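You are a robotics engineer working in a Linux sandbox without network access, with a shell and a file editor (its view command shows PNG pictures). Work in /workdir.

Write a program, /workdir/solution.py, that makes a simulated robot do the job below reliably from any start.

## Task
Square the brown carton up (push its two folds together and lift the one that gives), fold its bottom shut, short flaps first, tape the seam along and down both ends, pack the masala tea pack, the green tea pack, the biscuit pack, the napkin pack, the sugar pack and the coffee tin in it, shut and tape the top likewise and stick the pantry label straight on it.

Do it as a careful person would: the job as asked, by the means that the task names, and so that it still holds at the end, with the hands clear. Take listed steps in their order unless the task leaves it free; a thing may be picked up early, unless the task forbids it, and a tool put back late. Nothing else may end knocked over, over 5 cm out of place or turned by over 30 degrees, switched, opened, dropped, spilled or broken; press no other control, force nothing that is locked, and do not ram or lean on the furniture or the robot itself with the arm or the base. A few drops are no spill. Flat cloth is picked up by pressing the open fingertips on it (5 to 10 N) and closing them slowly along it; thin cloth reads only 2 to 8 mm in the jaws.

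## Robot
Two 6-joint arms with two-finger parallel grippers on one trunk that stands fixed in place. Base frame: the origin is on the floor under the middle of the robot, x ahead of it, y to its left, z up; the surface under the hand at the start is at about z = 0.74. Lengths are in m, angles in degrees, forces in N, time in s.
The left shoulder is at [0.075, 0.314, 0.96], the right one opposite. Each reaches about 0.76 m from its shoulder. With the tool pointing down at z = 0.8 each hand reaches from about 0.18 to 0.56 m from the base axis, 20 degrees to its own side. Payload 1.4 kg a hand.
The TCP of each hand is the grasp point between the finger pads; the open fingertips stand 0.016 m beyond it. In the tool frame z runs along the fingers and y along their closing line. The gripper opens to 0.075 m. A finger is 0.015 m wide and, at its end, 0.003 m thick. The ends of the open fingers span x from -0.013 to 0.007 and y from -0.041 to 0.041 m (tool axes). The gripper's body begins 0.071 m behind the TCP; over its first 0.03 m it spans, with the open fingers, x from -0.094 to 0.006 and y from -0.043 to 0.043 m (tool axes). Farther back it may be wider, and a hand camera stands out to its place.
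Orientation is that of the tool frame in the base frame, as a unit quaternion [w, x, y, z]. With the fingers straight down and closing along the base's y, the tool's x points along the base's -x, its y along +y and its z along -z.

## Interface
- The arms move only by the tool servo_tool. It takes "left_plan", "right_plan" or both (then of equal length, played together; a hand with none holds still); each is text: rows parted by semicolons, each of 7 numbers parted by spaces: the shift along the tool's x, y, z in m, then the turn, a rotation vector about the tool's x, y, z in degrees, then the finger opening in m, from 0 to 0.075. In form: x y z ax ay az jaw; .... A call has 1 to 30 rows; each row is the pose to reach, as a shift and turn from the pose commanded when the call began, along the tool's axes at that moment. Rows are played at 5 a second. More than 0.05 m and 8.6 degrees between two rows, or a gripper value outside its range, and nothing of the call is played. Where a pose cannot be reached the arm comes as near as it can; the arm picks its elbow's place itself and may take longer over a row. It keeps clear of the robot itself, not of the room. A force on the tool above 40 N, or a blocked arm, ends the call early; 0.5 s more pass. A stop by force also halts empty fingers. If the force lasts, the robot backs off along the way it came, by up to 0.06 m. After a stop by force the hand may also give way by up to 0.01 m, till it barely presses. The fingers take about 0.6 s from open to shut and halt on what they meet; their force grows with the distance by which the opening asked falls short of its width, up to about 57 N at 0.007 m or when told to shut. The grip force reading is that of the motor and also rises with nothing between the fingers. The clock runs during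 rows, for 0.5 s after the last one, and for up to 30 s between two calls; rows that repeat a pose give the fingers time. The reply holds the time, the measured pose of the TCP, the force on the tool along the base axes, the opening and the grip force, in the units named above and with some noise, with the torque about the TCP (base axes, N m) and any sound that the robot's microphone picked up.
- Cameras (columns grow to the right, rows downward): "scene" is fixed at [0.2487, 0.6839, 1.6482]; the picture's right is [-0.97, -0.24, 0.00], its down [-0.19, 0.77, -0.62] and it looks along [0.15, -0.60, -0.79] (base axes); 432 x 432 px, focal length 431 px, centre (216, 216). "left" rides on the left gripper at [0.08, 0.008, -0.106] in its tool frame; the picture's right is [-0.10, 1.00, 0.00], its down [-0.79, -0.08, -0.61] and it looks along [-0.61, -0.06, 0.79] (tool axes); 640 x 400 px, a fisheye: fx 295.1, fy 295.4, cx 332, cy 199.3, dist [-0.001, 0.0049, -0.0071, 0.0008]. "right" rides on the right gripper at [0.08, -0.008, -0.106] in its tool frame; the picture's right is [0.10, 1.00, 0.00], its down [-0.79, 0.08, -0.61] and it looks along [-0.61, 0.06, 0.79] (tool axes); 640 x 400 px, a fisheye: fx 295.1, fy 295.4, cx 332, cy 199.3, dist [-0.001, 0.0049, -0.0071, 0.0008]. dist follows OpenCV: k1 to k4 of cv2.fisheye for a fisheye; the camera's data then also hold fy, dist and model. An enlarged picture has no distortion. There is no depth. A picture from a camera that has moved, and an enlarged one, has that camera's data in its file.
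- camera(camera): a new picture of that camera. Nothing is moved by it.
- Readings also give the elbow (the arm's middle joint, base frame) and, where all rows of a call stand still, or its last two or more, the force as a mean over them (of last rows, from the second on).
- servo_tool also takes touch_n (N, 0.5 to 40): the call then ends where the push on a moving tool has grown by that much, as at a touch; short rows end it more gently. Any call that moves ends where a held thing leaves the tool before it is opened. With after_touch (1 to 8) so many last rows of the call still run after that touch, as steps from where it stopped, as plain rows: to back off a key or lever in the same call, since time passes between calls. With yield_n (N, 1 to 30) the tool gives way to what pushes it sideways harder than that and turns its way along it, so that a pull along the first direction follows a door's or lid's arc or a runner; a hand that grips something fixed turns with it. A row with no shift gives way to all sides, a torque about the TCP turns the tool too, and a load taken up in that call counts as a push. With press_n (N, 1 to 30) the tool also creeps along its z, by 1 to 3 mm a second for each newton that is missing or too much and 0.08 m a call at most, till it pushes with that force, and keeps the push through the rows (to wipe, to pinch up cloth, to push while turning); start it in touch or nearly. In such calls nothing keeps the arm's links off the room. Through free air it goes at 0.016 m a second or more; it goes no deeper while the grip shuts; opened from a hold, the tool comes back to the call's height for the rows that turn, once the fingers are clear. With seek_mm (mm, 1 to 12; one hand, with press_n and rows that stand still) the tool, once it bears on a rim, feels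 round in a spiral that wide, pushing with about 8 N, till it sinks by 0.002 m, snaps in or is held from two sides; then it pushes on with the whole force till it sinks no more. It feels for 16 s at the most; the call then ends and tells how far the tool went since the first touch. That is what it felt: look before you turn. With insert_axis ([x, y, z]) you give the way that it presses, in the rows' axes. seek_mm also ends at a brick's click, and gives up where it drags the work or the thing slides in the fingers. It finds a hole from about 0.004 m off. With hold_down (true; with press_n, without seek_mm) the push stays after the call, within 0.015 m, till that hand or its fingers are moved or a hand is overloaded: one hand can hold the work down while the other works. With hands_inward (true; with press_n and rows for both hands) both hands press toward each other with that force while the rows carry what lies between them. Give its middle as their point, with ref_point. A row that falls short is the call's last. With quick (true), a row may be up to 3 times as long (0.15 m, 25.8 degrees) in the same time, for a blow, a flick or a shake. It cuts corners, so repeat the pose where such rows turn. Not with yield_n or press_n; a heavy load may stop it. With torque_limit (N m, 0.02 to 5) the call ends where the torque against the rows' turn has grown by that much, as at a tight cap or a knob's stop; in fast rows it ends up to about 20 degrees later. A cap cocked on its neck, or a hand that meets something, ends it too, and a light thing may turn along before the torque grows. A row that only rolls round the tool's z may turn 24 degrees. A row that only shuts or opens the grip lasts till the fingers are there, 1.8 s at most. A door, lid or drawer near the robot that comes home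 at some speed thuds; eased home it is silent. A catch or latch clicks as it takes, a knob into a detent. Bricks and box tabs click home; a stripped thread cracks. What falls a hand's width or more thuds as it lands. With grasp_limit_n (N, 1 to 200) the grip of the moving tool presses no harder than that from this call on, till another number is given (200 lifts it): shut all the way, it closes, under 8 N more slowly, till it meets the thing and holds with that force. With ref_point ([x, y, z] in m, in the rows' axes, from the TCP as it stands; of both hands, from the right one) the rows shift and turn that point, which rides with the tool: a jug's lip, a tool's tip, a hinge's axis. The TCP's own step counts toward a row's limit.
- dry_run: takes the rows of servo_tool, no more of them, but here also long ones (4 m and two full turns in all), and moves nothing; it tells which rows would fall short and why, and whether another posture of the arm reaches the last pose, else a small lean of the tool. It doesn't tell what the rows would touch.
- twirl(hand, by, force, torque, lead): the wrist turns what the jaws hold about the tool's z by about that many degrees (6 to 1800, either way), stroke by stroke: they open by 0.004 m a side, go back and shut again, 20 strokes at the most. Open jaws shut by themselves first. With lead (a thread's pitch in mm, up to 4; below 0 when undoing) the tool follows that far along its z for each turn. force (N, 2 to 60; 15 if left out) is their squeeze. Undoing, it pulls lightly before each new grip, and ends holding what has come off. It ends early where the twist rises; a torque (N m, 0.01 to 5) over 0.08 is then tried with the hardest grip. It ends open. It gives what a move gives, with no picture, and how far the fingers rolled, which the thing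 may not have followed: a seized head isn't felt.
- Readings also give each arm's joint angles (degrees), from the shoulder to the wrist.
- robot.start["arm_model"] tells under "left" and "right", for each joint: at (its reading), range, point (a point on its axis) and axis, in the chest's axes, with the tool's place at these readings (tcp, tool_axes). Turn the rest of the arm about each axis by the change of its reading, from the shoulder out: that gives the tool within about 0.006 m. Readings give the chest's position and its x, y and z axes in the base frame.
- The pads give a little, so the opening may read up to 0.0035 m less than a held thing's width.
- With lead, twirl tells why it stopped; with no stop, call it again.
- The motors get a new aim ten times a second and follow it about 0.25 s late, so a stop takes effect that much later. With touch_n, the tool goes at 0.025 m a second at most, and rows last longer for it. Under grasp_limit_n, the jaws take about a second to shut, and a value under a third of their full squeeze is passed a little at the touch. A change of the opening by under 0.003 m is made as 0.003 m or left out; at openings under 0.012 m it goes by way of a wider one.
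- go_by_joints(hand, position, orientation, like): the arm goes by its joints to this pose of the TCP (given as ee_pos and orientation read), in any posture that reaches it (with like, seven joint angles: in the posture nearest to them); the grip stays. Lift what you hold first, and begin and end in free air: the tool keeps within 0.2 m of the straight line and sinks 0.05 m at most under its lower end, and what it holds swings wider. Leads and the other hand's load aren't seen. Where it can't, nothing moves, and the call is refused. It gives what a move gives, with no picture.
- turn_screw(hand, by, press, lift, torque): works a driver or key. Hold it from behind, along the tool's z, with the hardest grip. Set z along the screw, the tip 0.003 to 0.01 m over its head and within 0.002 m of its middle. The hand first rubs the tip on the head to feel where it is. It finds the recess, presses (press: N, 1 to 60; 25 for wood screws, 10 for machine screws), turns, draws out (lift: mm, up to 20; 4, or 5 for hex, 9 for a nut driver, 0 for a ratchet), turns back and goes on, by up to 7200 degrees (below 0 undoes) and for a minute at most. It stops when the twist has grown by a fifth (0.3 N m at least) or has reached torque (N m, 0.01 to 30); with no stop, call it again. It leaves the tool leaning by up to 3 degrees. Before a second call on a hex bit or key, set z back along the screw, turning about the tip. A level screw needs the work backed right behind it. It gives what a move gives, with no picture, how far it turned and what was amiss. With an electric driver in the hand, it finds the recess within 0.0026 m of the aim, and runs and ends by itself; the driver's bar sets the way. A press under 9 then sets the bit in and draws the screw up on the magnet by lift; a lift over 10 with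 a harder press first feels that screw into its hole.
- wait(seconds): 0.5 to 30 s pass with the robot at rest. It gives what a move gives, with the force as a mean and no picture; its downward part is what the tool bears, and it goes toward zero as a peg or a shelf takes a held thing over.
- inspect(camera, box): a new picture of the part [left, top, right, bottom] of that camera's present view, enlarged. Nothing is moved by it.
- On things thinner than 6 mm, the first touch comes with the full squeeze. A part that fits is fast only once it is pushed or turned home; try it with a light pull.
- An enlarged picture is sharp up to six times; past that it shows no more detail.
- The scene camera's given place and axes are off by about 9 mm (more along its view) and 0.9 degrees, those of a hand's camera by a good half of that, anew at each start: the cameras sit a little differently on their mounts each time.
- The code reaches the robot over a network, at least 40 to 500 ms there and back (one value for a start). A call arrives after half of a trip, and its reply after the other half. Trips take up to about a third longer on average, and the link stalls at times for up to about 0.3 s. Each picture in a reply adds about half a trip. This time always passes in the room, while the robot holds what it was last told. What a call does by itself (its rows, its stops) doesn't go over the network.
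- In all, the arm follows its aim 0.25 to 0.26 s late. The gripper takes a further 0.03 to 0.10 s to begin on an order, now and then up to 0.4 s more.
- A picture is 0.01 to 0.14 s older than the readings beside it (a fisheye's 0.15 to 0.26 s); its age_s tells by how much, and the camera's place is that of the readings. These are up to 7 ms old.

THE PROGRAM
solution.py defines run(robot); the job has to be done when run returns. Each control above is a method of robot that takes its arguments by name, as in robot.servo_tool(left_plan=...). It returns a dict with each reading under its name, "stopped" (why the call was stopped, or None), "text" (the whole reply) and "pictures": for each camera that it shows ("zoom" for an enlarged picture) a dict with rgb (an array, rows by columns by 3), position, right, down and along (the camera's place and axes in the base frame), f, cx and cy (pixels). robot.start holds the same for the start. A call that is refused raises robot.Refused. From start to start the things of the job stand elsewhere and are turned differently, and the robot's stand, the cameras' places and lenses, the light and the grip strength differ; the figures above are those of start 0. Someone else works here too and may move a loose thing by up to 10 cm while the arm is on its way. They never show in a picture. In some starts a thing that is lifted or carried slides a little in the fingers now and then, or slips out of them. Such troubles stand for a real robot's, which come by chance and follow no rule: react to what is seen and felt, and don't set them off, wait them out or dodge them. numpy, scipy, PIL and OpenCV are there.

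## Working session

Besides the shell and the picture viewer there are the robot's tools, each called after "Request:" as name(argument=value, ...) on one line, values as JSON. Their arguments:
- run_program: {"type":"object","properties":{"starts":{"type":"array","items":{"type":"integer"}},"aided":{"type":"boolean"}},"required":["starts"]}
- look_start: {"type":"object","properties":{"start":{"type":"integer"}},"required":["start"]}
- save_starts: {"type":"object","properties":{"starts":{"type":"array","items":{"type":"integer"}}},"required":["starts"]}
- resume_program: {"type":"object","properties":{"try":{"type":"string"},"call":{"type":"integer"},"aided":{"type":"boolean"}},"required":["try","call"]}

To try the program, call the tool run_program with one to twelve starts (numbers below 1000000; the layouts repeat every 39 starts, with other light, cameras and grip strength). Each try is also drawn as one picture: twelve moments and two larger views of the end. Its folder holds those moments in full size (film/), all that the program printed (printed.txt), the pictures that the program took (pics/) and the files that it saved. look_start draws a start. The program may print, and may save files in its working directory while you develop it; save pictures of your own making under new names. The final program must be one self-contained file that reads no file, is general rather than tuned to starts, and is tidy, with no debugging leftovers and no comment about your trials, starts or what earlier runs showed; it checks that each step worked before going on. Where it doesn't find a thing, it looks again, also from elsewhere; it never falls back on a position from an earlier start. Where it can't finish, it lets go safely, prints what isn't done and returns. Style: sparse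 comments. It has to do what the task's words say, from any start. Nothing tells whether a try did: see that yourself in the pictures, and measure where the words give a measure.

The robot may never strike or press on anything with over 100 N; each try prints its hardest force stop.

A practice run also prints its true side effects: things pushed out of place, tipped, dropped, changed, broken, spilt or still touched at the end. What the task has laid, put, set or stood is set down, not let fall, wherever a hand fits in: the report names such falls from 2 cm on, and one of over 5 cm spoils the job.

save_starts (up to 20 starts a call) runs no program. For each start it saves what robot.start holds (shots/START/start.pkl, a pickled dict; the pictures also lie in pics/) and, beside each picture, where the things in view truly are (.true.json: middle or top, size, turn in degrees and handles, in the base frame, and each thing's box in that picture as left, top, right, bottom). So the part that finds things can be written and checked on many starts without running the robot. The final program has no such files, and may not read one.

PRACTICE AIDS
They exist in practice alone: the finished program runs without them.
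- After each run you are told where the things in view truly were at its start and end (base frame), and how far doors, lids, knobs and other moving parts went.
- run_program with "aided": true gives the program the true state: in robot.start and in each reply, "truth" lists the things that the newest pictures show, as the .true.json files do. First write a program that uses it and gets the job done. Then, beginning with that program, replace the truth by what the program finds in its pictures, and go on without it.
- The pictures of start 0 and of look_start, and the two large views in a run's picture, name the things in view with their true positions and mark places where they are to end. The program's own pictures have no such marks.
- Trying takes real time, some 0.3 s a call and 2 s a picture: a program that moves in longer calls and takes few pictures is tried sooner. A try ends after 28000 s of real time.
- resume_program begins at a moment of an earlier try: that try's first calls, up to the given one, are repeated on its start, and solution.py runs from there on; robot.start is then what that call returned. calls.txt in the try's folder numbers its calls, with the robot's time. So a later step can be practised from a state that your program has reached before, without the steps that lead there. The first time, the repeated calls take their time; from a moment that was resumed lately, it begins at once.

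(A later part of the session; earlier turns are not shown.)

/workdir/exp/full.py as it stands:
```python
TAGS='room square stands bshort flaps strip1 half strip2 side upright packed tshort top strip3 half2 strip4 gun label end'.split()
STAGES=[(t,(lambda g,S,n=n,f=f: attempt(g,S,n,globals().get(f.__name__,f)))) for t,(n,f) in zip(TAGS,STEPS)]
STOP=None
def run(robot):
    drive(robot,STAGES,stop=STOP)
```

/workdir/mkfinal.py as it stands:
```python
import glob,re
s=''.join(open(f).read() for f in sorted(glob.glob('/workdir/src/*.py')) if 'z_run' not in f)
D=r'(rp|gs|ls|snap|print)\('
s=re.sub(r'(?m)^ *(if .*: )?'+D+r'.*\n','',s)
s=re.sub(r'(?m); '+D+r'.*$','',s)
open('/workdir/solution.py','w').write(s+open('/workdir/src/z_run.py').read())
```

```bash
cd /workdir && sed -n '/^def drive/,$p' exp/dev2.py | cut -c1-240; cat mk.sh
```

```text
def drive(robot,steps,stop=None):
    """steps: list of (tag, function(rig, scene))"""
    tag='stock'
    try:
        if robot.start.get('clock'): tag,(g,S)=resumed(robot)
        else:
            g=Rig(Spy(robot)); S=take_stock(g); scene_errors(S,g.robot.T); mark(g,'stock',S)
        tags=['stock']+[t for t,_ in steps]
        for tag,f in steps[tags.index(tag):]:
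            f(g,S); mark(g,tag,S)
            if tag==stop: break
        builtins.print('ok',tag)
    except Exception as e:
        print([(f.name,f.line[:60]) for f in traceback.extract_tb(e.__traceback__)[-3:]],repr(e)); builtins.print('FAILED',tag,repr(e)[:150])
def good_in(g,S,n):
    t=g.robot.now.get(n)
    if not t: return 'unseen'
    try: M=carton_mid(g.robot.T)[0]; p=S.carton.pose.R.T@(np.array(t['centre'])-M.p)
    except Exception: return 'nocarton'
    return f"in{np.round(1000*p[:2]).astype(int).tolist()} h{1000*(t['centre'][2]-GOODS[n][1][2]/2-TABLE-FLOOR):.0f} yaw{wrap(t['yaw']+90-S.carton.yaw(),180):.0f} tilt{t.get('tilt','')}"
traced('stow',lambda r,g,S,n,grip: f"{n[:3]} {r} "+' | '.join(f'{m[:3]} {good_in(g,S,m)}' for m in list(SLOTS)[:list(SLOTS).index(n)+1]))
def ls(g,tag,pic=None):
    t=g.robot.now.get('pantry label')
    print(' ',tag,t and (t['centre'],t['yaw'],t['tilt'],t['size'],t['foot_top_z'],'inhand',np.round(1000*(g.pose('right').inv()@t['centre'])).astype(int).tolist()),*[f"{h[0]} F{np.round(g.force(h)).astype(int).tolist()} w{g.width(h)}" for h
    if pic is not None:
        v=View(g.robot.start['pictures']['scene']) if 'scene' in g.robot.start.get('pictures',{}) else View(g.robot.camera(camera='scene')['pictures']['scene'])
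        c=v.project(pic[None])[0]; r=42; g.robot.inspect(camera='scene',box=[int(c[0]-r),int(c[1]-r),int(c[0]+r),int(c[1]+r)])
def snap(g,hand='left',r=70):
    g.look(hand); v=View(g.robot.camera(camera='scene')['pictures']['scene']); c=v.project((g.pose(hand).p+.08*Z)[None])[0]
    g.robot.inspect(camera='scene',box=[int(c[0]-r),int(c[1]-r),int(c[0]+r),int(c[1]+r)])
def _safe(f):
    def w(*a,**k):
        try: return f(*a,**k)
        except (KeyError,IndexError,ValueError,TypeError): return 'n/a'
    return w
for _n in ('scene_errors','grip_truth','good_in','ls','gs','rp'): globals()[_n]=_safe(globals()[_n])
def gun_state(P): return 'ABCD'[int(np.argmax([R[2]@P.R[2] for R in GUN_RESTS]))]
def _gt(g):
    t=g.robot.now.get('red tape gun') or g.robot.T['red tape gun']; return f"truth {t['centre']} yaw {t['yaw']} tilt {t.get('tilt')} handle {t['handles'][0]}"
traced('search_gun',lambda r,g,S: f"{gun_state(S.gun)} mid {np.round(S.gun@vec(-.037,-.0095,0),3).tolist()} {yaw_of(S.gun):.0f} q{GUNQ[-1]:.2f} {_gt(g)}")
traced('plan_recovery',lambda r,g,S: 'PULL' if r is None else f"{gun_state(S.gun)} -> {np.round(r[2].p[:2],3).tolist()} {yaw_of(r[2]):.0f} tip {r[3]} grip {r[0].p[0]:.3f} aside {angle(r[0].R,r[1].R):.0f}")
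GUNQ=[]
_find_gun=find_gun
def find_gun(*a,**k):
    r=_find_gun(*a,**k); GUNQ.append(r[1]); return r
#!/bin/bash
# mk.sh exp/X.py [stop tag]
cd /workdir; cat src/*.py exp/dev.py exp/dev2.py "$1" > solution.py; [ -n "$2" ] && echo "STOP='$2'" >> solution.py; python3 -m py_compile solution.py
```

```bash
cd /workdir && ./mk.sh exp/full.py packed && echo ok
```

```text
ok
```

Request:
resume_program(try="120_start233", call=587, aided=true)

```text
start 233: the program ran to its end; ended at 1693 s after 250 calls; force stops 0; side effects: none; picture: runs/121_start233/film.png
truly, at the start (base frame, m): brown carton middle [0.41, -0.084, 0.742], turned -95.0 degrees; masala tea pack middle [0.405, 0.176, 0.76], turned -128.0 degrees; brown carton inside top [0.365, -0.08, 0.828], turned -95.0 degrees; green tea pack middle [0.637, 0.174, 0.76], turned 19.0 degrees; biscuit pack middle [0.631, -0.157, 0.755], turned 80.0 degrees; napkin pack middle [0.307, 0.144, 0.753], turned 86.0 degrees; sugar pack middle [0.537, 0.248, 0.757], turned -176.0 degrees; coffee tin middle [0.516, 0.138, 0.76], turned 142.0 degrees; pantry label middle [0.672, -0.323, 0.815], turned -69.0 degrees; brown carton front bottom flap middle [0.316, -0.075, 0.742], turned to 0.0 degrees (shut 90.0, open 0.0); brown carton back bottom flap middle [0.301, -0.245, 0.752], turned to 0.0 degrees (shut 90.0, open 0.0); brown carton left bottom flap middle [0.324, -0.036, 0.749], turned to 0.0 degrees (shut 90.0, open 0.0); brown carton back wall middle [0.394, -0.253, 0.752], turned to 178.0 degrees (shut 90.0, open 0.0); brown carton left wall middle [0.413, -0.044, 0.749], turned to 2.0 degrees (shut 90.0, open 0.0); brown carton right bottom flap middle [0.301, -0.285, 0.745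], turned to -0.0 degrees (shut 90.0, open 0.0); brown carton right wall middle [0.391, -0.293, 0.745], turned to 2.0 degrees (shut 90.0, open 0.0)
truly, at the end (base frame, m): brown carton middle [0.243, 0.001, 0.792], turned 84.0 degrees; masala tea pack middle [0.378, -0.093, 0.767], turned 85.0 degrees; green tea pack middle [0.261, -0.083, 0.767], turned -93.0 degrees; biscuit pack middle [0.318, -0.085, 0.762], turned -96.0 degrees; napkin pack middle [0.391, 0.017, 0.759], turned -94.0 degrees; sugar pack middle [0.268, 0.015, 0.763], turned 84.0 degrees; coffee tin middle [0.324, 0.007, 0.764], turned 1.0 degrees; pantry label middle [0.672, -0.323, 0.815], turned -69.0 degrees; brown carton left top flap middle [0.316, -0.132, 0.882], turned to 0.8 degrees (shut 90.0, open 0.0); brown carton front top flap middle [0.244, 0.0, 0.886], turned to 1.1 degrees (shut 90.0, open 0.0); brown carton right top flap middle [0.344, 0.12, 0.882], turned to -0.1 degrees (shut 90.0, open 0.0); brown carton left wall middle [0.316, -0.133, 0.792], turned to 88.4 degrees (shut 90.0, open 0.0); brown carton back top flap middle [0.416, -0.014, 0.886], turned to 0.0 degrees (shut 90.0, open 0.0); brown carton right wall middle [0.344, 0.119, 0.792], turned to 88.4 degrees (shut 90.0, open 0.0); brown carton left bottom flap middle [0.32, -0.09, 0.745], turned to 89.8 degrees (shut 90.0, open 0.0); brown carton right bottom flap middle [0.34, 0.076, 0.745], turned to 89.8 degrees (shut 90.0, open 0.0)
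truly, parts that move: brown carton front bottom flap turns from 90 (shut) to 0 (open) degrees: 0 at the start, 0 to 90.3 on the way, 90.1 at the end; brown carton back bottom flap turns from 90 (shut) to 0 (open) degrees: 0 at the start, -11.9 to 90.3 on the way, 90 at the end; brown carton left bottom flap turns from 90 (shut) to 0 (open) degrees: 0 at the start, 0 to 146 on the way, 89.8 at the end; brown carton back wall turns from 90 (shut) to 0 (open) degrees: 178 at the start, 45 to 178 on the way, 91.6 at the end; brown carton left wall turns from 90 (shut) to 0 (open) degrees: 2 at the start, 2 to 104.1 on the way, 88.4 at the end; brown carton right bottom flap turns from 90 (shut) to 0 (open) degrees: -0 at the start, -0 to 145.3 on the way, 89.8 at the end; brown carton right wall turns from 90 (shut) to 0 (open) degrees: 2 at the start, 2 to 135 on the way, 88.4 at the end; brown carton right top flap turns from 90 (shut) to 0 (open) degrees: -0 at the start, -0.1 to -0 on the way, -0.1 at the end
ok packed
```

```bash
cd /workdir; grep -v "low \|set \|pushed" runs/121_start233/log.txt | cut -c1-260 | head -40
```

```text
resume (np.float64(0.00029999999999996696), '120_start233', 'upright')
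t1218 c596 see_carton q0.91 at [0.331, 0.006, 0.792] yaw -6.5 err [-3, 4, 1] 0.4 skew 0.0/1.6 [0, 0, 0, 0] lb=90 
t1229 c599 see_good mas True err [-3, 3] -0.7 
t1238 c604 pick mas left (30, -0.021, 0) True w 0.0452 inhand [-25, -5, 28] believed [-23, 0, 25] 
t1260 c614 stow mas True mas in[20, -82] h-1 yaw0 tilt0 
t1284 c628 see_carton q0.89 at [0.33, 0.007, 0.792] yaw -6.2 err [-5, 7, 1] 0.6 skew 0.0/1.6 [0, 0, 0, 0] lb=90 
t1297 c632 see_good gre True err [-6, 10] 0.0 
t1305 c636 pick gre left (30, -0.021, 0) True w 0.0449 inhand [-26, -11, 27] believed [-24, 0, 25] 
STOP c638 ['w', 'stow', 'travel'] stopped in row 7 (left hand): the held thing left the tool; the commanded pose is now the measured one [[11, 46, 63, 29, 90, 33]]
look_for green tea pack 0.8389945 0.6867535
t1339 c658 stow gre False mas in[56, -81] h-1 yaw0 tilt0 | gre in[199, 130] h-8 yaw-67 tilt0 
t1349 c662 see_carton q0.90 at [0.33, 0.006, 0.792] yaw -6.1 err [-5, 6, 1] 0.7 skew 0.0/1.6 [0, 0, 0, 0] lb=90 
t1360 c665 see_good gre True err [-10, 16] -0.1 
t1376 c676 see_good gre True err [-6, 13] 0.5 
t1376 c676 drag gre left err [-3, 17] -5.4 
t1382 c678 see_good gre True err [-13, 11] 2.8 
t1390 c683 pick gre left (30, 0.0, 0) True w 0.0455 inhand [-13, -8, 17] believed [-6, 0, 12] 
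t1402 c688 put gre True [0.57, 0.06, 0.76] err [-6, 16] 3.0 
t1403 c690 see_good gre True err [-2, 9] 0.2 
t1411 c695 pick gre left (30, -0.021, 0) True w 0.0455 inhand [-31, -3, 27] believed [-24, 0, 22] 
t1430 c705 stow gre True mas in[58, -81] h-1 yaw2 tilt0 | gre in[-27, -83] h-1 yaw0 tilt0 
t1453 c718 see_carton q0.90 at [0.326, 0.005, 0.792] yaw -5.3 err [-3, 5, 1] 0.8 skew 0.0/1.6 [0, 0, 0, 0] lb=90 
t1463 c721 see_good bis True err [-9, 7] 0.6 
t1471 c725 pick bis left (30, -0.021, 0) True w 0.038 inhand [-31, -7, 28] believed [-23, 0, 22] 
t1494 c736 stow bis True mas in[56, -82] h-1 yaw0 tilt0 | gre in[-62, -83] h-1 yaw2 tilt0 | bis in[-5, -80] h-1 yaw-1 tilt0 
t1502 c740 see_carton q0.89 at [0.327, -0.002, 0.792] yaw -6.4 err [-4, 5, 1] -0.1 skew 0.0/1.6 [0, 0, 0, 0] lb=90 
t1514 c743 see_good nap True err [-5, 3] -2.0 
t1523 c748 pick nap left (-1, 0.026, 0) True w 0.0449 inhand [22, -6, 12] believed [22, 0, 11] 
t1544 c758 stow nap True mas in[57, -80] h-1 yaw1 tilt0 | gre in[-60, -83] h-1 yaw3 tilt0 | bis in[-3, -79] h-1 yaw0 tilt0 | nap in[19, 30] h-2 yaw1 tilt4 
t1565 c770 see_carton q0.86 at [0.326, -0.002, 0.792] yaw -4.3 err [-4, 5, 1] 2.1 skew 0.0/1.6 [0, 0, 0, 0] lb=90 
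t1576 c773 see_good sug True err [-3, 7] 1.0 
t1586 c779 pick sug left (0, 0.0, 0) True w 0.0413 inhand [-7, -9, 10] believed [-3, 0, 11] 
t1593 c784 put sug True [0.53, 0.26, 0.757] err [-3, 9] 1.0 
t1594 c786 see_good sug True err [-4, 7] 0.4 
t1603 c791 pick sug left (-1, 0.011, 0) True w 0.0413 inhand [12, -7, 10] believed [8, 0, 10] 
t1622 c801 stow sug True mas in[54, -82] h-1 yaw-1 tilt0 | gre in[-62, -81] h-1 yaw1 tilt0 | bis in[-6, -79] h-1 yaw-2 tilt0 | nap in[60, 27] h-2 yaw0 tilt4 | sug in[-26, 19] h-2 yaw-1 tilt4 
t1644 c814 see_carton q0.87 at [0.325, -0.002, 0.792] yaw -5.4 err [-5, 5, 1] 1.0 skew 0.0/1.6 [0, 0, 0, 0] lb=90 
t1655 c817 see_good cof True err [-3, 7] -0.0 
t1663 c822 pick cof left (-2, 0, 0) True w 0.0479 inhand [1, -6, 13] believed [-5, 0, 12] 
t1683 c832 stow cof True mas in[56, -81] h-1 yaw0 tilt0 | gre in[-61, -82] h-1 yaw2 tilt0 | bis in[-4, -79] h-1 yaw-1 tilt0 | nap in[59, 29] h-2 yaw1 tilt4 | sug in[-64, 16] h-2 yaw-1 tilt4 | cof in[-7, 13] h-4 yaw-84 tilt0 
```

```bash
cd /workdir && python3 mkfinal.py; python3 tools/lint.py; wc solution.py; cp solution.py final_v2.py
```

```text
unused run
undefined set()
long [(914, 162), (1842, 161)]
  2837  18604 141105 solution.py
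```

```bash
cd /workdir && sed -n '914p;1842p' solution.py; cat mkfinal.py
```

```text
        pose, quality = search(sight, gun_colours, [part @ R.T for part in shape], places, yaws, grounded(0 * Z, R).p[2], *detail, screen=GUN_PLATE @ R.T, **more)
        return [pinch(crease, 30, way, 0.06, 0.05), pinch(crease, 30, way, 0.06), pinch(raised(15), 15, way)] + swing + [pinch(carried(90, end, -0.004), 0, way)]
import glob,re
s=''.join(open(f).read() for f in sorted(glob.glob('/workdir/src/*.py')) if 'z_run' not in f)
D=r'(rp|gs|ls|snap|print)\('
s=re.sub(r'(?m)^ *(if .*: )?'+D+r'.*\n','',s)
s=re.sub(r'(?m); '+D+r'.*$','',s)
open('/workdir/solution.py','w').write(s+open('/workdir/src/z_run.py').read())
```

Request:
run_program(starts=[403,404,405,409,417,422,423,427])

```text
start 403: the program ran to its end; ended at 2328 s after 1081 calls; force stops 0; side effects: none; picture: runs/122_start403/film.png
truly, at the start (base frame, m): brown carton middle [0.455, -0.083, 0.742], turned -84.0 degrees; masala tea pack middle [0.703, 0.291, 0.76], turned -98.0 degrees; brown carton inside top [0.411, -0.088, 0.828], turned -84.0 degrees; green tea pack middle [0.384, 0.272, 0.76], turned 132.0 degrees; biscuit pack middle [0.489, 0.191, 0.755], turned -109.0 degrees; napkin pack middle [0.495, 0.339, 0.753], turned -122.0 degrees; sugar pack middle [0.613, 0.148, 0.757], turned 62.0 degrees; coffee tin middle [0.669, 0.035, 0.76], turned 151.0 degrees; pantry label middle [0.773, -0.291, 0.815], turned -87.0 degrees; brown carton front bottom flap middle [0.362, -0.093, 0.742], turned to 0.0 degrees (shut 90.0, open 0.0); brown carton left bottom flap middle [0.361, -0.053, 0.749], turned to 0.0 degrees (shut 90.0, open 0.0); brown carton back bottom flap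 middle [0.381, -0.262, 0.752], turned to 0.0 degrees (shut 90.0, open 0.0); brown carton left wall middle [0.45, -0.043, 0.749], turned to 2.0 degrees (shut 90.0, open 0.0); brown carton back wall middle [0.474, -0.252, 0.752], turned to 178.0 degrees (shut 90.0, open 0.0); fuse carrier middle [0.393, 0.75, 0.765], turned 180.0 degrees; brown carton left top flap middle [0.54, -0.033, 0.749], turned to 0.0 degrees (shut 90.0, open 0.0)
truly, at the end (base frame, m): brown carton middle [0.5, -0.02, 0.792], turned -84.0 degrees; pantry label middle [0.458, -0.03, 0.845], turned 7.0 degrees; red tape gun middle [0.521, -0.469, 0.769], turned 26.0 degrees; brown carton right wall middle [0.428, -0.155, 0.792], turned to 90.3 degrees (shut 90.0, open 0.0); brown carton right top flap middle [0.424, -0.112, 0.839], turned to 89.9 degrees (shut 90.0, open 0.0); brown carton left wall middle [0.4, 0.097, 0.792], turned to 90.3 degrees (shut 90.0, open 0.0)
truly, parts that move: brown carton front bottom flap turns from 90 (shut) to 0 (open) degrees: 0 at the start, -2 to 90.3 on the way, 90 at the end; brown carton left bottom flap turns from 90 (shut) to 0 (open) degrees: 0 at the start, 0 to 150.7 on the way, 89.7 at the end; brown carton back bottom flap turns from 90 (shut) to 0 (open) degrees: 0 at the start, -11.4 to 90.3 on the way, 90 at the end; brown carton left wall turns from 90 (shut) to 0 (open) degrees: 2 at the start, 2 to 135 on the way, 90.3 at the end; brown carton back wall turns from 90 (shut) to 0 (open) degrees: 178 at the start, 45 to 178 on the way, 89.7 at the end; brown carton left top flap turns from 90 (shut) to 0 (open) degrees: 0 at the start, 0 to 117.5 on the way, 89.9 at the end; brown carton front top flap turns from 90 (shut) to 0 (open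) degrees: 0 at the start, -0.2 to 90.3 on the way, 90.2 at the end; brown carton back top flap turns from 90 (shut) to 0 (open) degrees: 0 at the start, -11.3 to 90.3 on the way, 89.8 at the end
The carton is packed, taped and labelled.

start 404: the program ran to its end; ended at 2351 s after 1083 calls; force stops 0; side effects: none; picture: runs/122_start404/film.png
truly, at the start (base frame, m): brown carton middle [0.431, -0.153, 0.742], turned -90.0 degrees; masala tea pack middle [0.431, 0.099, 0.76], turned -131.0 degrees; brown carton inside top [0.387, -0.153, 0.828], turned -90.0 degrees; green tea pack middle [0.251, 0.258, 0.76], turned -149.0 degrees; biscuit pack middle [0.354, 0.212, 0.755], turned 80.0 degrees; napkin pack middle [0.561, 0.27, 0.753], turned 152.0 degrees; sugar pack middle [0.61, 0.129, 0.757], turned 112.0 degrees; coffee tin middle [0.458, 0.271, 0.76], turned 141.0 degrees; pantry label middle [0.653, -0.341, 0.815], turned -76.0 degrees; brown carton front bottom flap middle [0.337, -0.153, 0.742], turned to 0.0 degrees (shut 90.0, open 0.0); brown carton left bottom flap middle [0.341, -0.112, 0.749], turned to 0.0 degrees (shut 90.0, open 0.0); brown carton left wall middle [0.431, -0.113, 0.749], turned to 2.0 degrees (shut 90.0, open 0.0); brown carton back bottom flap middle [0.336, -0.322, 0.752], turned to 0.0 degrees (shut 90.0, open 0.0); brown carton back wall middle [0.43, -0.323, 0.752], turned to 178.0 degrees (shut 90.0, open 0.0); brown carton front top flap middle [0.525, -0.154, 0.742], turned to 0.0 degrees (shut 90.0, open 0.0); brown carton left top flap middle [0.521, -0.114, 0.749], turned to 0.0 degrees (shut 90.0, open 0.0)
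truly, at the end (base frame, m): brown carton middle [0.458, -0.02, 0.792], turned -85.0 degrees; pantry label middle [0.41, -0.037, 0.845], turned 5.0 degrees; red tape gun middle [0.472, -0.572, 0.769], turned -2.0 degrees; brown carton right wall middle [0.382, -0.154, 0.792], turned to 89.4 degrees (shut 90.0, open 0.0); cover plate middle [0.453, 0.695, 0.753], turned -90.0 degrees; brown carton right top flap middle [0.378, -0.111, 0.839], turned to 90.0 degrees (shut 90.0, open 0.0); brown carton left wall middle [0.361, 0.099, 0.792], turned to 89.4 degrees (shut 90.0, open 0.0); brown carton right bottom flap middle [0.378, -0.111, 0.745], turned to 89.7 degrees (shut 90.0, open 0.0); brown carton left top flap middle [0.365, 0.056, 0.839], turned to 90.0 degrees (shut 90.0, open 0.0); label feeder middle [0.678, -0.334, 0.777], turned -76.0 degrees
truly, parts that move: brown carton front bottom flap turns from 90 (shut) to 0 (open) degrees: 0 at the start, 0 to 90.3 on the way, 90 at the end; brown carton left bottom flap turns from 90 (shut) to 0 (open) degrees: 0 at the start, 0 to 149.8 on the way, 89.7 at the end; brown carton left wall turns from 90 (shut) to 0 (open) degrees: 2 at the start, 2 to 135 on the way, 89.4 at the end; brown carton back bottom flap turns from 90 (shut) to 0 (open) degrees: 0 at the start, -12.1 to 90.3 on the way, 90 at the end; brown carton back wall turns from 90 (shut) to 0 (open) degrees: 178 at the start, 45 to 178 on the way, 90.6 at the end; brown carton front top flap turns from 90 (shut) to 0 (open) degrees: 0 at the start, 0 to 90.3 on the way, 90.2 at the end; brown carton left top flap turns from 90 (shut) to 0 (open) degrees: 0 at the start, 0 to 125.3 on the way, 90 at the end; brown carton back top flap turns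 from 90 (shut) to 0 (open) degrees: 0 at the start, -10.7 to 90.3 on the way, 89.7 at the end
The carton is packed, taped and labelled.

start 405: the program ran to its end; ended at 1430 s after 693 calls; force stops 0; side effects: none; picture: runs/122_start405/film.png
truly, at the start (base frame, m): brown carton middle [0.36, 0.033, 0.742], turned -81.0 degrees; masala tea pack middle [0.467, 0.22, 0.76], turned 15.0 degrees; brown carton inside top [0.316, 0.026, 0.828], turned -81.0 degrees; green tea pack middle [0.282, 0.297, 0.76], turned -121.0 degrees; biscuit pack middle [0.562, 0.074, 0.755], turned -89.0 degrees; napkin pack middle [0.374, 0.374, 0.753], turned -96.0 degrees; sugar pack middle [0.589, 0.287, 0.757], turned 135.0 degrees; coffee tin middle [0.477, 0.315, 0.76], turned -147.0 degrees; pantry label middle [0.633, -0.195, 0.815], turned -90.0 degrees; brown carton front bottom flap middle [0.268, 0.018, 0.742], turned to 0.0 degrees (shut 90.0, open 0.0); brown carton back bottom flap middle [0.294, -0.15, 0.752], turned to 0.0 degrees (shut 90.0, open 0.0); brown carton left bottom flap middle [0.265, 0.058, 0.749], turned to 0.0 degrees (shut 90.0, open 0.0); brown carton back wall middle [0.387, -0.135, 0.752], turned to 178.0 degrees (shut 90.0, open 0.0); brown carton right bottom flap middle [0.305, -0.189, 0.745], turned to -0.0 degrees (shut 90.0, open 0.0); brown carton left wall middle [0.354, 0.072, 0.749], turned to 2.0 degrees (shut 90.0, open 0.0); brown carton front top flap middle [0.453, 0.047, 0.742], turned to 0.0 degrees (shut 90.0, open 0.0)
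truly, at the end (base frame, m): brown carton middle [0.24, 0.003, 0.792], turned 89.0 degrees; brown carton inside top [0.327, 0.001, 0.748], turned 89.0 degrees; green tea pack middle [0.282, 0.297, 0.76], turned -121.0 degrees; biscuit pack middle [0.585, 0.112, 0.755], turned -65.0 degrees; napkin pack middle [0.374, 0.374, 0.753], turned -96.0 degrees; sugar pack middle [0.589, 0.287, 0.757], turned 135.0 degrees; coffee tin middle [0.477, 0.315, 0.76], turned -147.0 degrees; pantry label middle [0.633, -0.195, 0.815], turned -90.0 degrees; red tape gun middle [0.414, -0.417, 0.769], turned 46.0 degrees; brown carton right top flap middle [0.329, 0.129, 0.882], turned to 0.0 degrees (shut 90.0, open 0.0); brown carton left top flap middle [0.324, -0.124, 0.882], turned to 0.8 degrees (shut 90.0, open 0.0); brown carton right wall middle [0.329, 0.129, 0.792], turned to 89.3 degrees (shut 90.0, open 0.0); brown carton left wall middle [0.324, -0.125, 0.792], turned to 89.3 degrees (shut 90.0, open 0.0)
truly, parts that move: brown carton front bottom flap turns from 90 (shut) to 0 (open) degrees: 0 at the start, -2.2 to 90.3 on the way, 90.2 at the end; brown carton back bottom flap turns from 90 (shut) to 0 (open) degrees: 0 at the start, -13.6 to 90.3 on the way, 90 at the end; brown carton left bottom flap turns from 90 (shut) to 0 (open) degrees: 0 at the start, 0 to 147.3 on the way, 89.9 at the end; brown carton back wall turns from 90 (shut) to 0 (open) degrees: 178 at the start, 45 to 178 on the way, 90.7 at the end; brown carton right bottom flap turns from 90 (shut) to 0 (open) degrees: -0 at the start, -0 to 148.4 on the way, 89.9 at the end; brown carton left wall turns from 90 (shut) to 0 (open) degrees: 2 at the start, 2 to 135 on the way, 89.3 at the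 end; brown carton front top flap turns from 90 (shut) to 0 (open) degrees: 0 at the start, 0 to 3.1 on the way, 1.1 at the end; brown carton left top flap turns from 90 (shut) to 0 (open) degrees: 0 at the start, 0 to 4.6 on the way, 0.8 at the end
Trying again to pack the goods: the green tea pack could not be packed.
Trying again to pack the goods: the green tea pack could not be packed.
Stopped: the green tea pack could not be packed. Not done: pack the goods, fold the short top flaps, fold the long top flaps, tape the top from one end, turn the carton round again, tape the top from the other end, put the tape gun back, stick the label on, take the hands away.

start 409: the program ran to its end; ended at 2327 s after 1053 calls; force stops 0; side effects: none; picture: runs/122_start409/film.png
truly, at the start (base frame, m): brown carton middle [0.369, -0.124, 0.742], turned -88.0 degrees; masala tea pack middle [0.332, 0.241, 0.76], turned -105.0 degrees; brown carton inside top [0.325, -0.126, 0.828], turned -88.0 degrees; green tea pack middle [0.205, 0.211, 0.76], turned -16.0 degrees; biscuit pack middle [0.291, 0.079, 0.755], turned 152.0 degrees; napkin pack middle [0.551, 0.063, 0.753], turned -97.0 degrees; sugar pack middle [0.462, 0.149, 0.757], turned 17.0 degrees; coffee tin middle [0.442, 0.229, 0.76], turned 106.0 degrees; pantry label middle [0.709, -0.295, 0.815], turned -112.0 degrees; brown carton left wall middle [0.368, -0.084, 0.749], turned to 2.0 degrees (shut 90.0, open 0.0); brown carton back wall middle [0.376, -0.294, 0.752], turned to 178.0 degrees (shut 90.0, open 0.0); brown carton front bottom flap middle [0.276, -0.128, 0.742], turned to 0.0 degrees (shut 90.0, open 0.0); brown carton left bottom flap middle [0.278, -0.087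, 0.749], turned to 0.0 degrees (shut 90.0, open 0.0); brown carton back bottom flap middle [0.282, -0.297, 0.752], turned to 0.0 degrees (shut 90.0, open 0.0); brown carton front top flap middle [0.463, -0.121, 0.742], turned to 0.0 degrees (shut 90.0, open 0.0); brown carton left top flap middle [0.458, -0.081, 0.749], turned to 0.0 degrees (shut 90.0, open 0.0)
truly, at the end (base frame, m): brown carton middle [0.451, -0.016, 0.792], turned -86.0 degrees; pantry label middle [0.407, -0.032, 0.845], turned 4.0 degrees; red tape gun middle [0.316, -0.522, 0.769], turned 9.0 degrees; brown carton right wall middle [0.374, -0.15, 0.792], turned to 88.7 degrees (shut 90.0, open 0.0); brown carton right top flap middle [0.37, -0.107, 0.839], turned to 90.0 degrees (shut 90.0, open 0.0); brown carton left wall middle [0.356, 0.103, 0.792], turned to 88.7 degrees (shut 90.0, open 0.0); brown carton right bottom flap middle [0.37, -0.107, 0.745], turned to 89.7 degrees (shut 90.0, open 0.0); brown carton left top flap middle [0.36, 0.06, 0.839], turned to 90.0 degrees (shut 90.0, open 0.0)
truly, parts that move: brown carton left wall turns from 90 (shut) to 0 (open) degrees: 2 at the start, 2 to 135 on the way, 88.7 at the end; brown carton back wall turns from 90 (shut) to 0 (open) degrees: 178 at the start, 45 to 178 on the way, 91.3 at the end; brown carton front bottom flap turns from 90 (shut) to 0 (open) degrees: 0 at the start, -0.1 to 90.3 on the way, 90 at the end; brown carton left bottom flap turns from 90 (shut) to 0 (open) degrees: 0 at the start, 0 to 149.9 on the way, 89.7 at the end; brown carton back bottom flap turns from 90 (shut) to 0 (open) degrees: 0 at the start, -15.6 to 90.3 on the way, 90 at the end; brown carton front top flap turns from 90 (shut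) to 0 (open) degrees: 0 at the start, 0 to 90.3 on the way, 90.2 at the end; brown carton left top flap turns from 90 (shut) to 0 (open) degrees: 0 at the start, 0 to 125 on the way, 90 at the end; brown carton back top flap turns from 90 (shut) to 0 (open) degrees: 0 at the start, -11.2 to 90.3 on the way, 89.9 at the end
The carton is packed, taped and labelled.

start 417: the program ran to its end; ended at 2554 s after 1063 calls; force stops 0; side effects: none; picture: runs/122_start417/film.png
truly, at the start (base frame, m): brown carton middle [0.476, -0.153, 0.742], turned -94.0 degrees; masala tea pack middle [0.284, 0.033, 0.76], turned -26.0 degrees; brown carton inside top [0.431, -0.15, 0.828], turned -94.0 degrees; green tea pack middle [0.392, 0.208, 0.76], turned -29.0 degrees; biscuit pack middle [0.456, 0.101, 0.755], turned -44.0 degrees; napkin pack middle [0.248, 0.184, 0.753], turned 71.0 degrees; sugar pack middle [0.604, 0.049, 0.757], turned 107.0 degrees; coffee tin middle [0.509, 0.277, 0.76], turned -135.0 degrees; pantry label middle [0.739, -0.308, 0.815], turned -92.0 degrees; brown carton left bottom flap middle [0.389, -0.107, 0.749], turned to 0.0 degrees (shut 90.0, open 0.0); brown carton front bottom flap middle [0.382, -0.147, 0.742], turned to 0.0 degrees (shut 90.0, open 0.0); brown carton left wall middle [0.479, -0.113, 0.749], turned to 2.0 degrees (shut 90.0, open 0.0); brown carton back bottom flap middle [0.371, -0.316, 0.752], turned to 0.0 degrees (shut 90.0, open 0.0); brown carton right bottom flap middle [0.372, -0.357, 0.745], turned to -0.0 degrees (shut 90.0, open 0.0); brown carton back wall middle [0.464, -0.323, 0.752], turned to 178.0 degrees (shut 90.0, open 0.0); brown carton left top flap middle [0.568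, -0.119, 0.749], turned to 0.0 degrees (shut 90.0, open 0.0)
truly, at the end (base frame, m): brown carton middle [0.44, -0.017, 0.792], turned -85.0 degrees; pantry label middle [0.4, -0.035, 0.845], turned 4.0 degrees; fuse carrier middle [0.293, 0.7, 0.765], turned 180.0 degrees; parts board middle [0.293, 0.7, 0.757], turned -90.0 degrees; red tape gun middle [0.495, -0.586, 0.769], turned -1.0 degrees; brown carton right wall middle [0.364, -0.153, 0.792], turned to 87.7 degrees (shut 90.0, open 0.0); cover plate middle [0.453, 0.695, 0.753], turned -90.0 degrees; brown carton right top flap middle [0.359, -0.11, 0.839], turned to 90.0 degrees (shut 90.0, open 0.0); brown carton left wall middle [0.344, 0.1, 0.792], turned to 87.7 degrees (shut 90.0, open 0.0); brown carton right bottom flap middle [0.359, -0.11, 0.745], turned to 89.7 degrees (shut 90.0, open 0.0); brown carton left top flap middle [0.349, 0.057, 0.839], turned to 90.0 degrees (shut 90.0, open 0.0)
truly, parts that move: brown carton left bottom flap turns from 90 (shut) to 0 (open) degrees: 0 at the start, 0 to 150.3 on the way, 89.7 at the end; brown carton front bottom flap turns from 90 (shut) to 0 (open) degrees: 0 at the start, 0 to 90.3 on the way, 90 at the end; brown carton left wall turns from 90 (shut) to 0 (open) degrees: 2 at the start, 2 to 104.9 on the way, 87.7 at the end; brown carton back bottom flap turns from 90 (shut) to 0 (open) degrees: 0 at the start, -12.7 to 90.3 on the way, 90 at the end; brown carton right bottom flap turns from 90 (shut) to 0 (open) degrees: -0 at the start, -0 to 148.8 on the way, 89.7 at the end; brown carton back wall turns from 90 (shut) to 0 (open) degrees: 178 at the start, 45 to 178 on the way, 92.3 at the end; brown carton left top flap turns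 from 90 (shut) to 0 (open) degrees: 0 at the start, -1.5 to 122.3 on the way, 90 at the end; brown carton right wall turns from 90 (shut) to 0 (open) degrees: 2 at the start, 2 to 135 on the way, 87.7 at the end
The carton is packed, taped and labelled.

start 422: the program ran to its end; ended at 2346 s after 992 calls; force stops 0; side effects: none; picture: runs/122_start422/film.png
truly, at the start (base frame, m): brown carton middle [0.426, -0.127, 0.742], turned -69.0 degrees; masala tea pack middle [0.44, 0.113, 0.76], turned -137.0 degrees; brown carton inside top [0.384, -0.143, 0.828], turned -69.0 degrees; green tea pack middle [0.648, 0.138, 0.76], turned -138.0 degrees; biscuit pack middle [0.628, 0.017, 0.755], turned -176.0 degrees; napkin pack middle [0.315, 0.148, 0.753], turned -45.0 degrees; sugar pack middle [0.538, 0.135, 0.757], turned 82.0 degrees; coffee tin middle [0.414, 0.211, 0.76], turned 128.0 degrees; pantry label middle [0.693, -0.435, 0.815], turned -113.0 degrees; brown carton left bottom flap middle [0.327, -0.122, 0.749], turned to 0.0 degrees (shut 90.0, open 0.0); brown carton front bottom flap middle [0.338, -0.161, 0.742], turned to 0.0 degrees (shut 90.0, open 0.0); brown carton left wall middle [0.411, -0.089, 0.749], turned to 2.0 degrees (shut 90.0, open 0.0); brown carton back bottom flap middle [0.4, -0.319, 0.752], turned to 0.0 degrees (shut 90.0, open 0.0); brown carton left top flap middle [0.495, -0.057, 0.749], turned to 0.0 degrees (shut 90.0, open 0.0); brown carton front top flap middle [0.513, -0.093, 0.742], turned to 0.0 degrees (shut 90.0, open 0.0); brown carton back wall middle [0.487, -0.285, 0.752], turned to 178.0 degrees (shut 90.0, open 0.0)
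truly, at the end (base frame, m): brown carton middle [0.461, -0.024, 0.792], turned -86.0 degrees; pantry label middle [0.423, -0.036, 0.845], turned 3.0 degrees; parts board middle [0.343, 0.65, 0.757], turned -90.0 degrees; red tape gun middle [0.446, -0.658, 0.769], turned 24.0 degrees; cover plate middle [0.503, 0.645, 0.753], turned -90.0 degrees; brown carton right wall middle [0.382, -0.158, 0.792], turned to 89.0 degrees (shut 90.0, open 0.0); brown carton right top flap middle [0.379, -0.115, 0.839], turned to 89.9 degrees (shut 90.0, open 0.0); brown carton left wall middle [0.366, 0.095, 0.792], turned to 89.0 degrees (shut 90.0, open 0.0); brown carton right bottom flap middle [0.379, -0.115, 0.745], turned to 89.7 degrees (shut 90.0, open 0.0); brown carton left top flap middle [0.369, 0.052, 0.839], turned to 89.9 degrees (shut 90.0, open 0.0)
truly, parts that move: brown carton left bottom flap turns from 90 (shut) to 0 (open) degrees: 0 at the start, 0 to 150.6 on the way, 89.7 at the end; brown carton front bottom flap turns from 90 (shut) to 0 (open) degrees: 0 at the start, 0 to 90.3 on the way, 90 at the end; brown carton left wall turns from 90 (shut) to 0 (open) degrees: 2 at the start, 2 to 135 on the way, 89 at the end; brown carton back bottom flap turns from 90 (shut) to 0 (open) degrees: 0 at the start, -13.6 to 90.3 on the way, 90 at the end; brown carton left top flap turns from 90 (shut) to 0 (open) degrees: 0 at the start, 0 to 122.4 on the way, 89.9 at the end; brown carton front top flap turns from 90 (shut) to 0 (open) degrees: 0 at the start, -0.3 to 90.3 on the way, 90.2 at the end; brown carton back wall turns from 90 (shut) to 0 (open) degrees: 178 at the start, 45 to 178 on the way, 91 at the end; brown carton back top flap turns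 from 90 (shut) to 0 (open) degrees: 0 at the start, -9.7 to 90.3 on the way, 90 at the end
The carton is packed, taped and labelled.

start 423: the program ran to its end; ended at 2455 s after 1085 calls; force stops 0; side effects: none; picture: runs/122_start423/film.png
truly, at the start (base frame, m): brown carton middle [0.365, -0.001, 0.742], turned -96.0 degrees; masala tea pack middle [0.348, 0.227, 0.76], turned 18.0 degrees; brown carton inside top [0.321, 0.004, 0.828], turned -96.0 degrees; green tea pack middle [0.25, 0.361, 0.76], turned 6.0 degrees; biscuit pack middle [0.553, -0.059, 0.755], turned 92.0 degrees; napkin pack middle [0.431, 0.321, 0.753], turned 2.0 degrees; sugar pack middle [0.54, 0.354, 0.757], turned -167.0 degrees; coffee tin middle [0.591, 0.094, 0.76], turned 14.0 degrees; pantry label middle [0.633, -0.245, 0.815], turned -90.0 degrees; brown carton back bottom flap middle [0.253, -0.16, 0.752], turned to 0.0 degrees (shut 90.0, open 0.0); brown carton back wall middle [0.346, -0.17, 0.752], turned to 178.0 degrees (shut 90.0, open 0.0); brown carton front bottom flap middle [0.272, 0.009, 0.742], turned to 0.0 degrees (shut 90.0, open 0.0); brown carton left bottom flap middle [0.28, 0.048, 0.749], turned to 0.0 degrees (shut 90.0, open 0.0); brown carton left wall middle [0.369, 0.039, 0.749], turned to 2.0 degrees (shut 90.0, open 0.0); brown carton back top flap middle [0.44, -0.181, 0.752], turned to 0.0 degrees (shut 90.0, open 0.0); brown carton front top flap middle [0.458, -0.012, 0.742], turned to 0.0 degrees (shut 90.0, open 0.0)
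truly, at the end (base frame, m): brown carton middle [0.461, -0.018, 0.792], turned -85.0 degrees; pantry label middle [0.42, -0.032, 0.845], turned 5.0 degrees; red tape gun middle [0.411, -0.445, 0.769], turned 10.0 degrees; brown carton right wall middle [0.386, -0.153, 0.792], turned to 89.7 degrees (shut 90.0, open 0.0); brown carton right top flap middle [0.382, -0.11, 0.839], turned to 89.9 degrees (shut 90.0, open 0.0); brown carton left wall middle [0.363, 0.1, 0.792], turned to 89.7 degrees (shut 90.0, open 0.0); brown carton right bottom flap middle [0.382, -0.11, 0.745], turned to 89.7 degrees (shut 90.0, open 0.0); brown carton left top flap middle [0.367, 0.057, 0.839], turned to 89.9 degrees (shut 90.0, open 0.0)
truly, parts that move: brown carton back bottom flap turns from 90 (shut) to 0 (open) degrees: 0 at the start, -14.5 to 90.4 on the way, 90 at the end; brown carton back wall turns from 90 (shut) to 0 (open) degrees: 178 at the start, 45 to 178 on the way, 90.3 at the end; brown carton front bottom flap turns from 90 (shut) to 0 (open) degrees: 0 at the start, 0 to 90.3 on the way, 90 at the end; brown carton left bottom flap turns from 90 (shut) to 0 (open) degrees: 0 at the start, 0 to 150 on the way, 89.7 at the end; brown carton left wall turns from 90 (shut) to 0 (open) degrees: 2 at the start, 2 to 135 on the way, 89.7 at the end; brown carton back top flap turns from 90 (shut) to 0 (open) degrees: 0 at the start, -9.6 to 90.3 on the way, 89.9 at the end; brown carton front top flap turns from 90 (shut) to 0 (open) degrees: 0 at the start, -0.3 to 90.3 on the way, 90.2 at the end; brown carton left top flap turns from 90 (shut) to 0 (open) degrees: 0 at the start, 0 to 124.5 on the way, 89.9 at the end
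The carton is packed, taped and labelled.

start 427: the program ran to its end; ended at 2676 s after 1057 calls; force stops 0; side effects: none; picture: runs/122_start427/film.png
truly, at the start (base frame, m): brown carton middle [0.341, -0.042, 0.742], turned -77.0 degrees; masala tea pack middle [0.426, 0.248, 0.76], turned 149.0 degrees; brown carton inside top [0.297, -0.052, 0.828], turned -77.0 degrees; green tea pack middle [0.309, 0.199, 0.76], turned 138.0 degrees; biscuit pack middle [0.611, -0.076, 0.755], turned -81.0 degrees; napkin pack middle [0.572, 0.251, 0.753], turned -104.0 degrees; sugar pack middle [0.617, -0.283, 0.757], turned 69.0 degrees; coffee tin middle [0.619, 0.073, 0.76], turned -146.0 degrees; pantry label middle [0.76, -0.376, 0.815], turned -80.0 degrees; brown carton front bottom flap middle [0.249, -0.064, 0.742], turned to 0.0 degrees (shut 90.0, open 0.0); brown carton left bottom flap middle [0.244, -0.024, 0.749], turned to 0.0 degrees (shut 90.0, open 0.0); brown carton left wall middle [0.331, -0.003, 0.749], turned to 2.0 degrees (shut 90.0, open 0.0); brown carton back bottom flap middle [0.289, -0.229, 0.752], turned to 0.0 degrees (shut 90.0, open 0.0); brown carton back wall middle [0.38, -0.207, 0.752], turned to 178.0 degrees (shut 90.0, open 0.0); brown carton left top flap middle [0.419, 0.018, 0.749], turned to 0.0 degrees (shut 90.0, open 0.0); brown carton front top flap middle [0.432, -0.02, 0.742], turned to 0.0 degrees (shut 90.0, open 0.0)
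truly, at the end (base frame, m): brown carton middle [0.262, -0.109, 0.792], turned 93.0 degrees; masala tea pack middle [0.413, -0.181, 0.768], turned 92.0 degrees; biscuit pack middle [0.49, 0.175, 0.76], turned -58.0 degrees; napkin pack middle [0.572, 0.251, 0.753], turned -104.0 degrees; sugar pack middle [0.314, 0.293, 0.757], turned 1.0 degrees; pantry label middle [0.76, -0.376, 0.815], turned -80.0 degrees; brown carton left top flap middle [0.355, -0.23, 0.883], turned to 0.6 degrees (shut 90.0, open 0.0); red tape gun middle [0.455, -0.528, 0.769], turned 22.0 degrees; brown carton left wall middle [0.355, -0.23, 0.793], turned to 89.2 degrees (shut 90.0, open 0.0); brown carton front top flap middle [0.262, -0.109, 0.886], turned to 0.9 degrees (shut 90.0, open 0.0); brown carton left bottom flap middle [0.353, -0.187, 0.746], turned to 89.7 degrees (shut 90.0, open 0.0); brown carton back top flap middle [0.435, -0.098, 0.887], turned to -0.1 degrees (shut 90.0, open 0.0); brown carton back wall middle [0.435, -0.098, 0.794], turned to 90.8 degrees (shut 90.0, open 0.0); brown carton front bottom flap middle [0.305, -0.107, 0.742], turned to 89.6 degrees (shut 90.0, open 0.0)
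truly, parts that move: brown carton front bottom flap turns from 90 (shut) to 0 (open) degrees: 0 at the start, -1.3 to 90.3 on the way, 89.6 at the end; brown carton left bottom flap turns from 90 (shut) to 0 (open) degrees: 0 at the start, 0 to 147.5 on the way, 89.7 at the end; brown carton left wall turns from 90 (shut) to 0 (open) degrees: 2 at the start, 2 to 135 on the way, 89.2 at the end; brown carton back bottom flap turns from 90 (shut) to 0 (open) degrees: 0 at the start, -12.2 to 90.3 on the way, 89.6 at the end; brown carton back wall turns from 90 (shut) to 0 (open) degrees: 178 at the start, 45 to 178 on the way, 90.8 at the end; brown carton left top flap turns from 90 (shut) to 0 (open) degrees: 0 at the start, 0 to 5.1 on the way, 0.6 at the end; brown carton front top flap turns from 90 (shut) to 0 (open) degrees: 0 at the start, 0 to 3.7 on the way, 0.9 at the end; brown carton back top flap turns from 90 (shut) to 0 (open) degrees: 0 at the start, -7.8 to 3.1 on the way, -0.1 at the end
Trying again to pack the goods: the biscuit pack could not be packed.
Trying again to pack the goods: the biscuit pack could not be packed.
Stopped: the biscuit pack could not be packed. Not done: pack the goods, fold the short top flaps, fold the long top flaps, tape the top from one end, turn the carton round again, tape the top from the other end, put the tape gun back, stick the label on, take the hands away.
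```

```bash
cd /workdir; ls runs/122_start405 runs/122_start405/pics | head -20; ls runs/122_start405/pics | tail -30 | tr '\n' ' '; echo; tail -110 runs/122_start405/calls.txt | awk '{printf "%s %s %s | ", $1,$2,substr($4,1,3)}'
```

```text
runs/122_start405:
calls.txt
film
film.png
pics
printed.txt
solution.py

runs/122_start405/pics:
000_left.json
000_left.png
000_right.json
000_right.png
000_scene.json
000_scene.png
005_left.json
005_left.png
008_left.json
008_left.png
010_left.json
680_left.json 680_left.png 685_left.json 685_left.png 690_left.json 690_left.png 695_left.json 695_left.png 700_left.json 700_left.png 707_left.json 707_left.png 708_right.json 708_right.png 711_left.json 711_left.png 717_left.json 717_left.png 723_left.json 723_left.png 728_left.json 728_left.png 733_left.json 733_left.png 738_left.json 738_left.png 743_left.json 743_left.png 748_left.json 748_left.png 
584 1257.6 cam | 585 1259.6 ser | 586 1260.4 ser | 587 1262.0 ser | 588 1264.2 ser | 589 1264.4 cam | 590 1266.3 ser | 591 1267.2 ser | 592 1268.8 ser | 593 1271.4 ser | 594 1271.5 cam | 595 1273.5 ser | 596 1274.3 ser | 597 1275.8 ser | 598 1279.5 ser | 599 1284.0 ser | 600 1287.5 ser | 601 1287.7 cam | 602 1287.9 cam | 603 1291.6 ser | 604 1295.6 ser | 605 1299.3 ser | 606 1299.5 cam | 607 1301.5 ser | 608 1302.3 ser | 609 1303.2 ser | 610 1304.7 ser | 611 1306.9 ser | 612 1307.1 cam | 613 1309.0 ser | 614 1309.9 ser | 615 1311.4 ser | 616 1313.6 ser | 617 1313.7 cam | 618 1315.8 ser | 619 1316.7 ser | 620 1318.1 ser | 621 1320.3 ser | 622 1320.5 cam | 623 1322.4 ser | 624 1323.3 ser | 625 1324.7 ser | 626 1327.7 ser | 627 1327.8 cam | 628 1329.8 ser | 629 1330.6 ser | 630 1332.1 ser | 631 1335.0 ser | 632 1335.1 cam | 633 1337.1 ser | 634 1337.9 ser | 635 1339.4 ser | 636 1341.6 ser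 | 637 1341.7 cam | 638 1343.7 ser | 639 1344.5 ser | 640 1346.0 ser | 641 1348.2 ser | 642 1348.3 cam | 643 1350.3 ser | 644 1351.1 ser | 645 1352.6 ser | 646 1356.3 ser | 647 1359.4 ser | 648 1362.7 ser | 649 1362.9 cam | 650 1363.1 cam | 651 1366.8 ser | 652 1371.0 ser | 653 1371.2 cam | 654 1373.1 ser | 655 1374.1 ser | 656 1374.9 ser | 657 1376.4 ser | 658 1379.8 ser | 659 1380.0 cam | 660 1381.9 ser | 661 1382.8 ser | 662 1384.2 ser | 663 1386.4 ser | 664 1386.6 cam | 665 1388.5 ser | 666 1389.4 ser | 667 1390.8 ser | 668 1393.4 ser | 669 1393.5 cam | 670 1395.5 ser | 671 1396.3 ser | 672 1397.8 ser | 673 1400.5 ser | 674 1400.7 cam | 675 1402.7 ser | 676 1403.5 ser | 677 1405.0 ser | 678 1407.4 ser | 679 1407.6 cam | 680 1409.6 ser | 681 1410.4 ser | 682 1411.9 ser | 683 1415.3 ser | 684 1415.4 cam | 685 1417.4 ser | 686 1418.3 ser | 687 1419.7 ser | 688 1421.8 ser | 689 1421.9 cam | 690 1423.8 ser | 691 1424.7 ser | 692 1426.3 ser | 693 1430.0 ser | 
```

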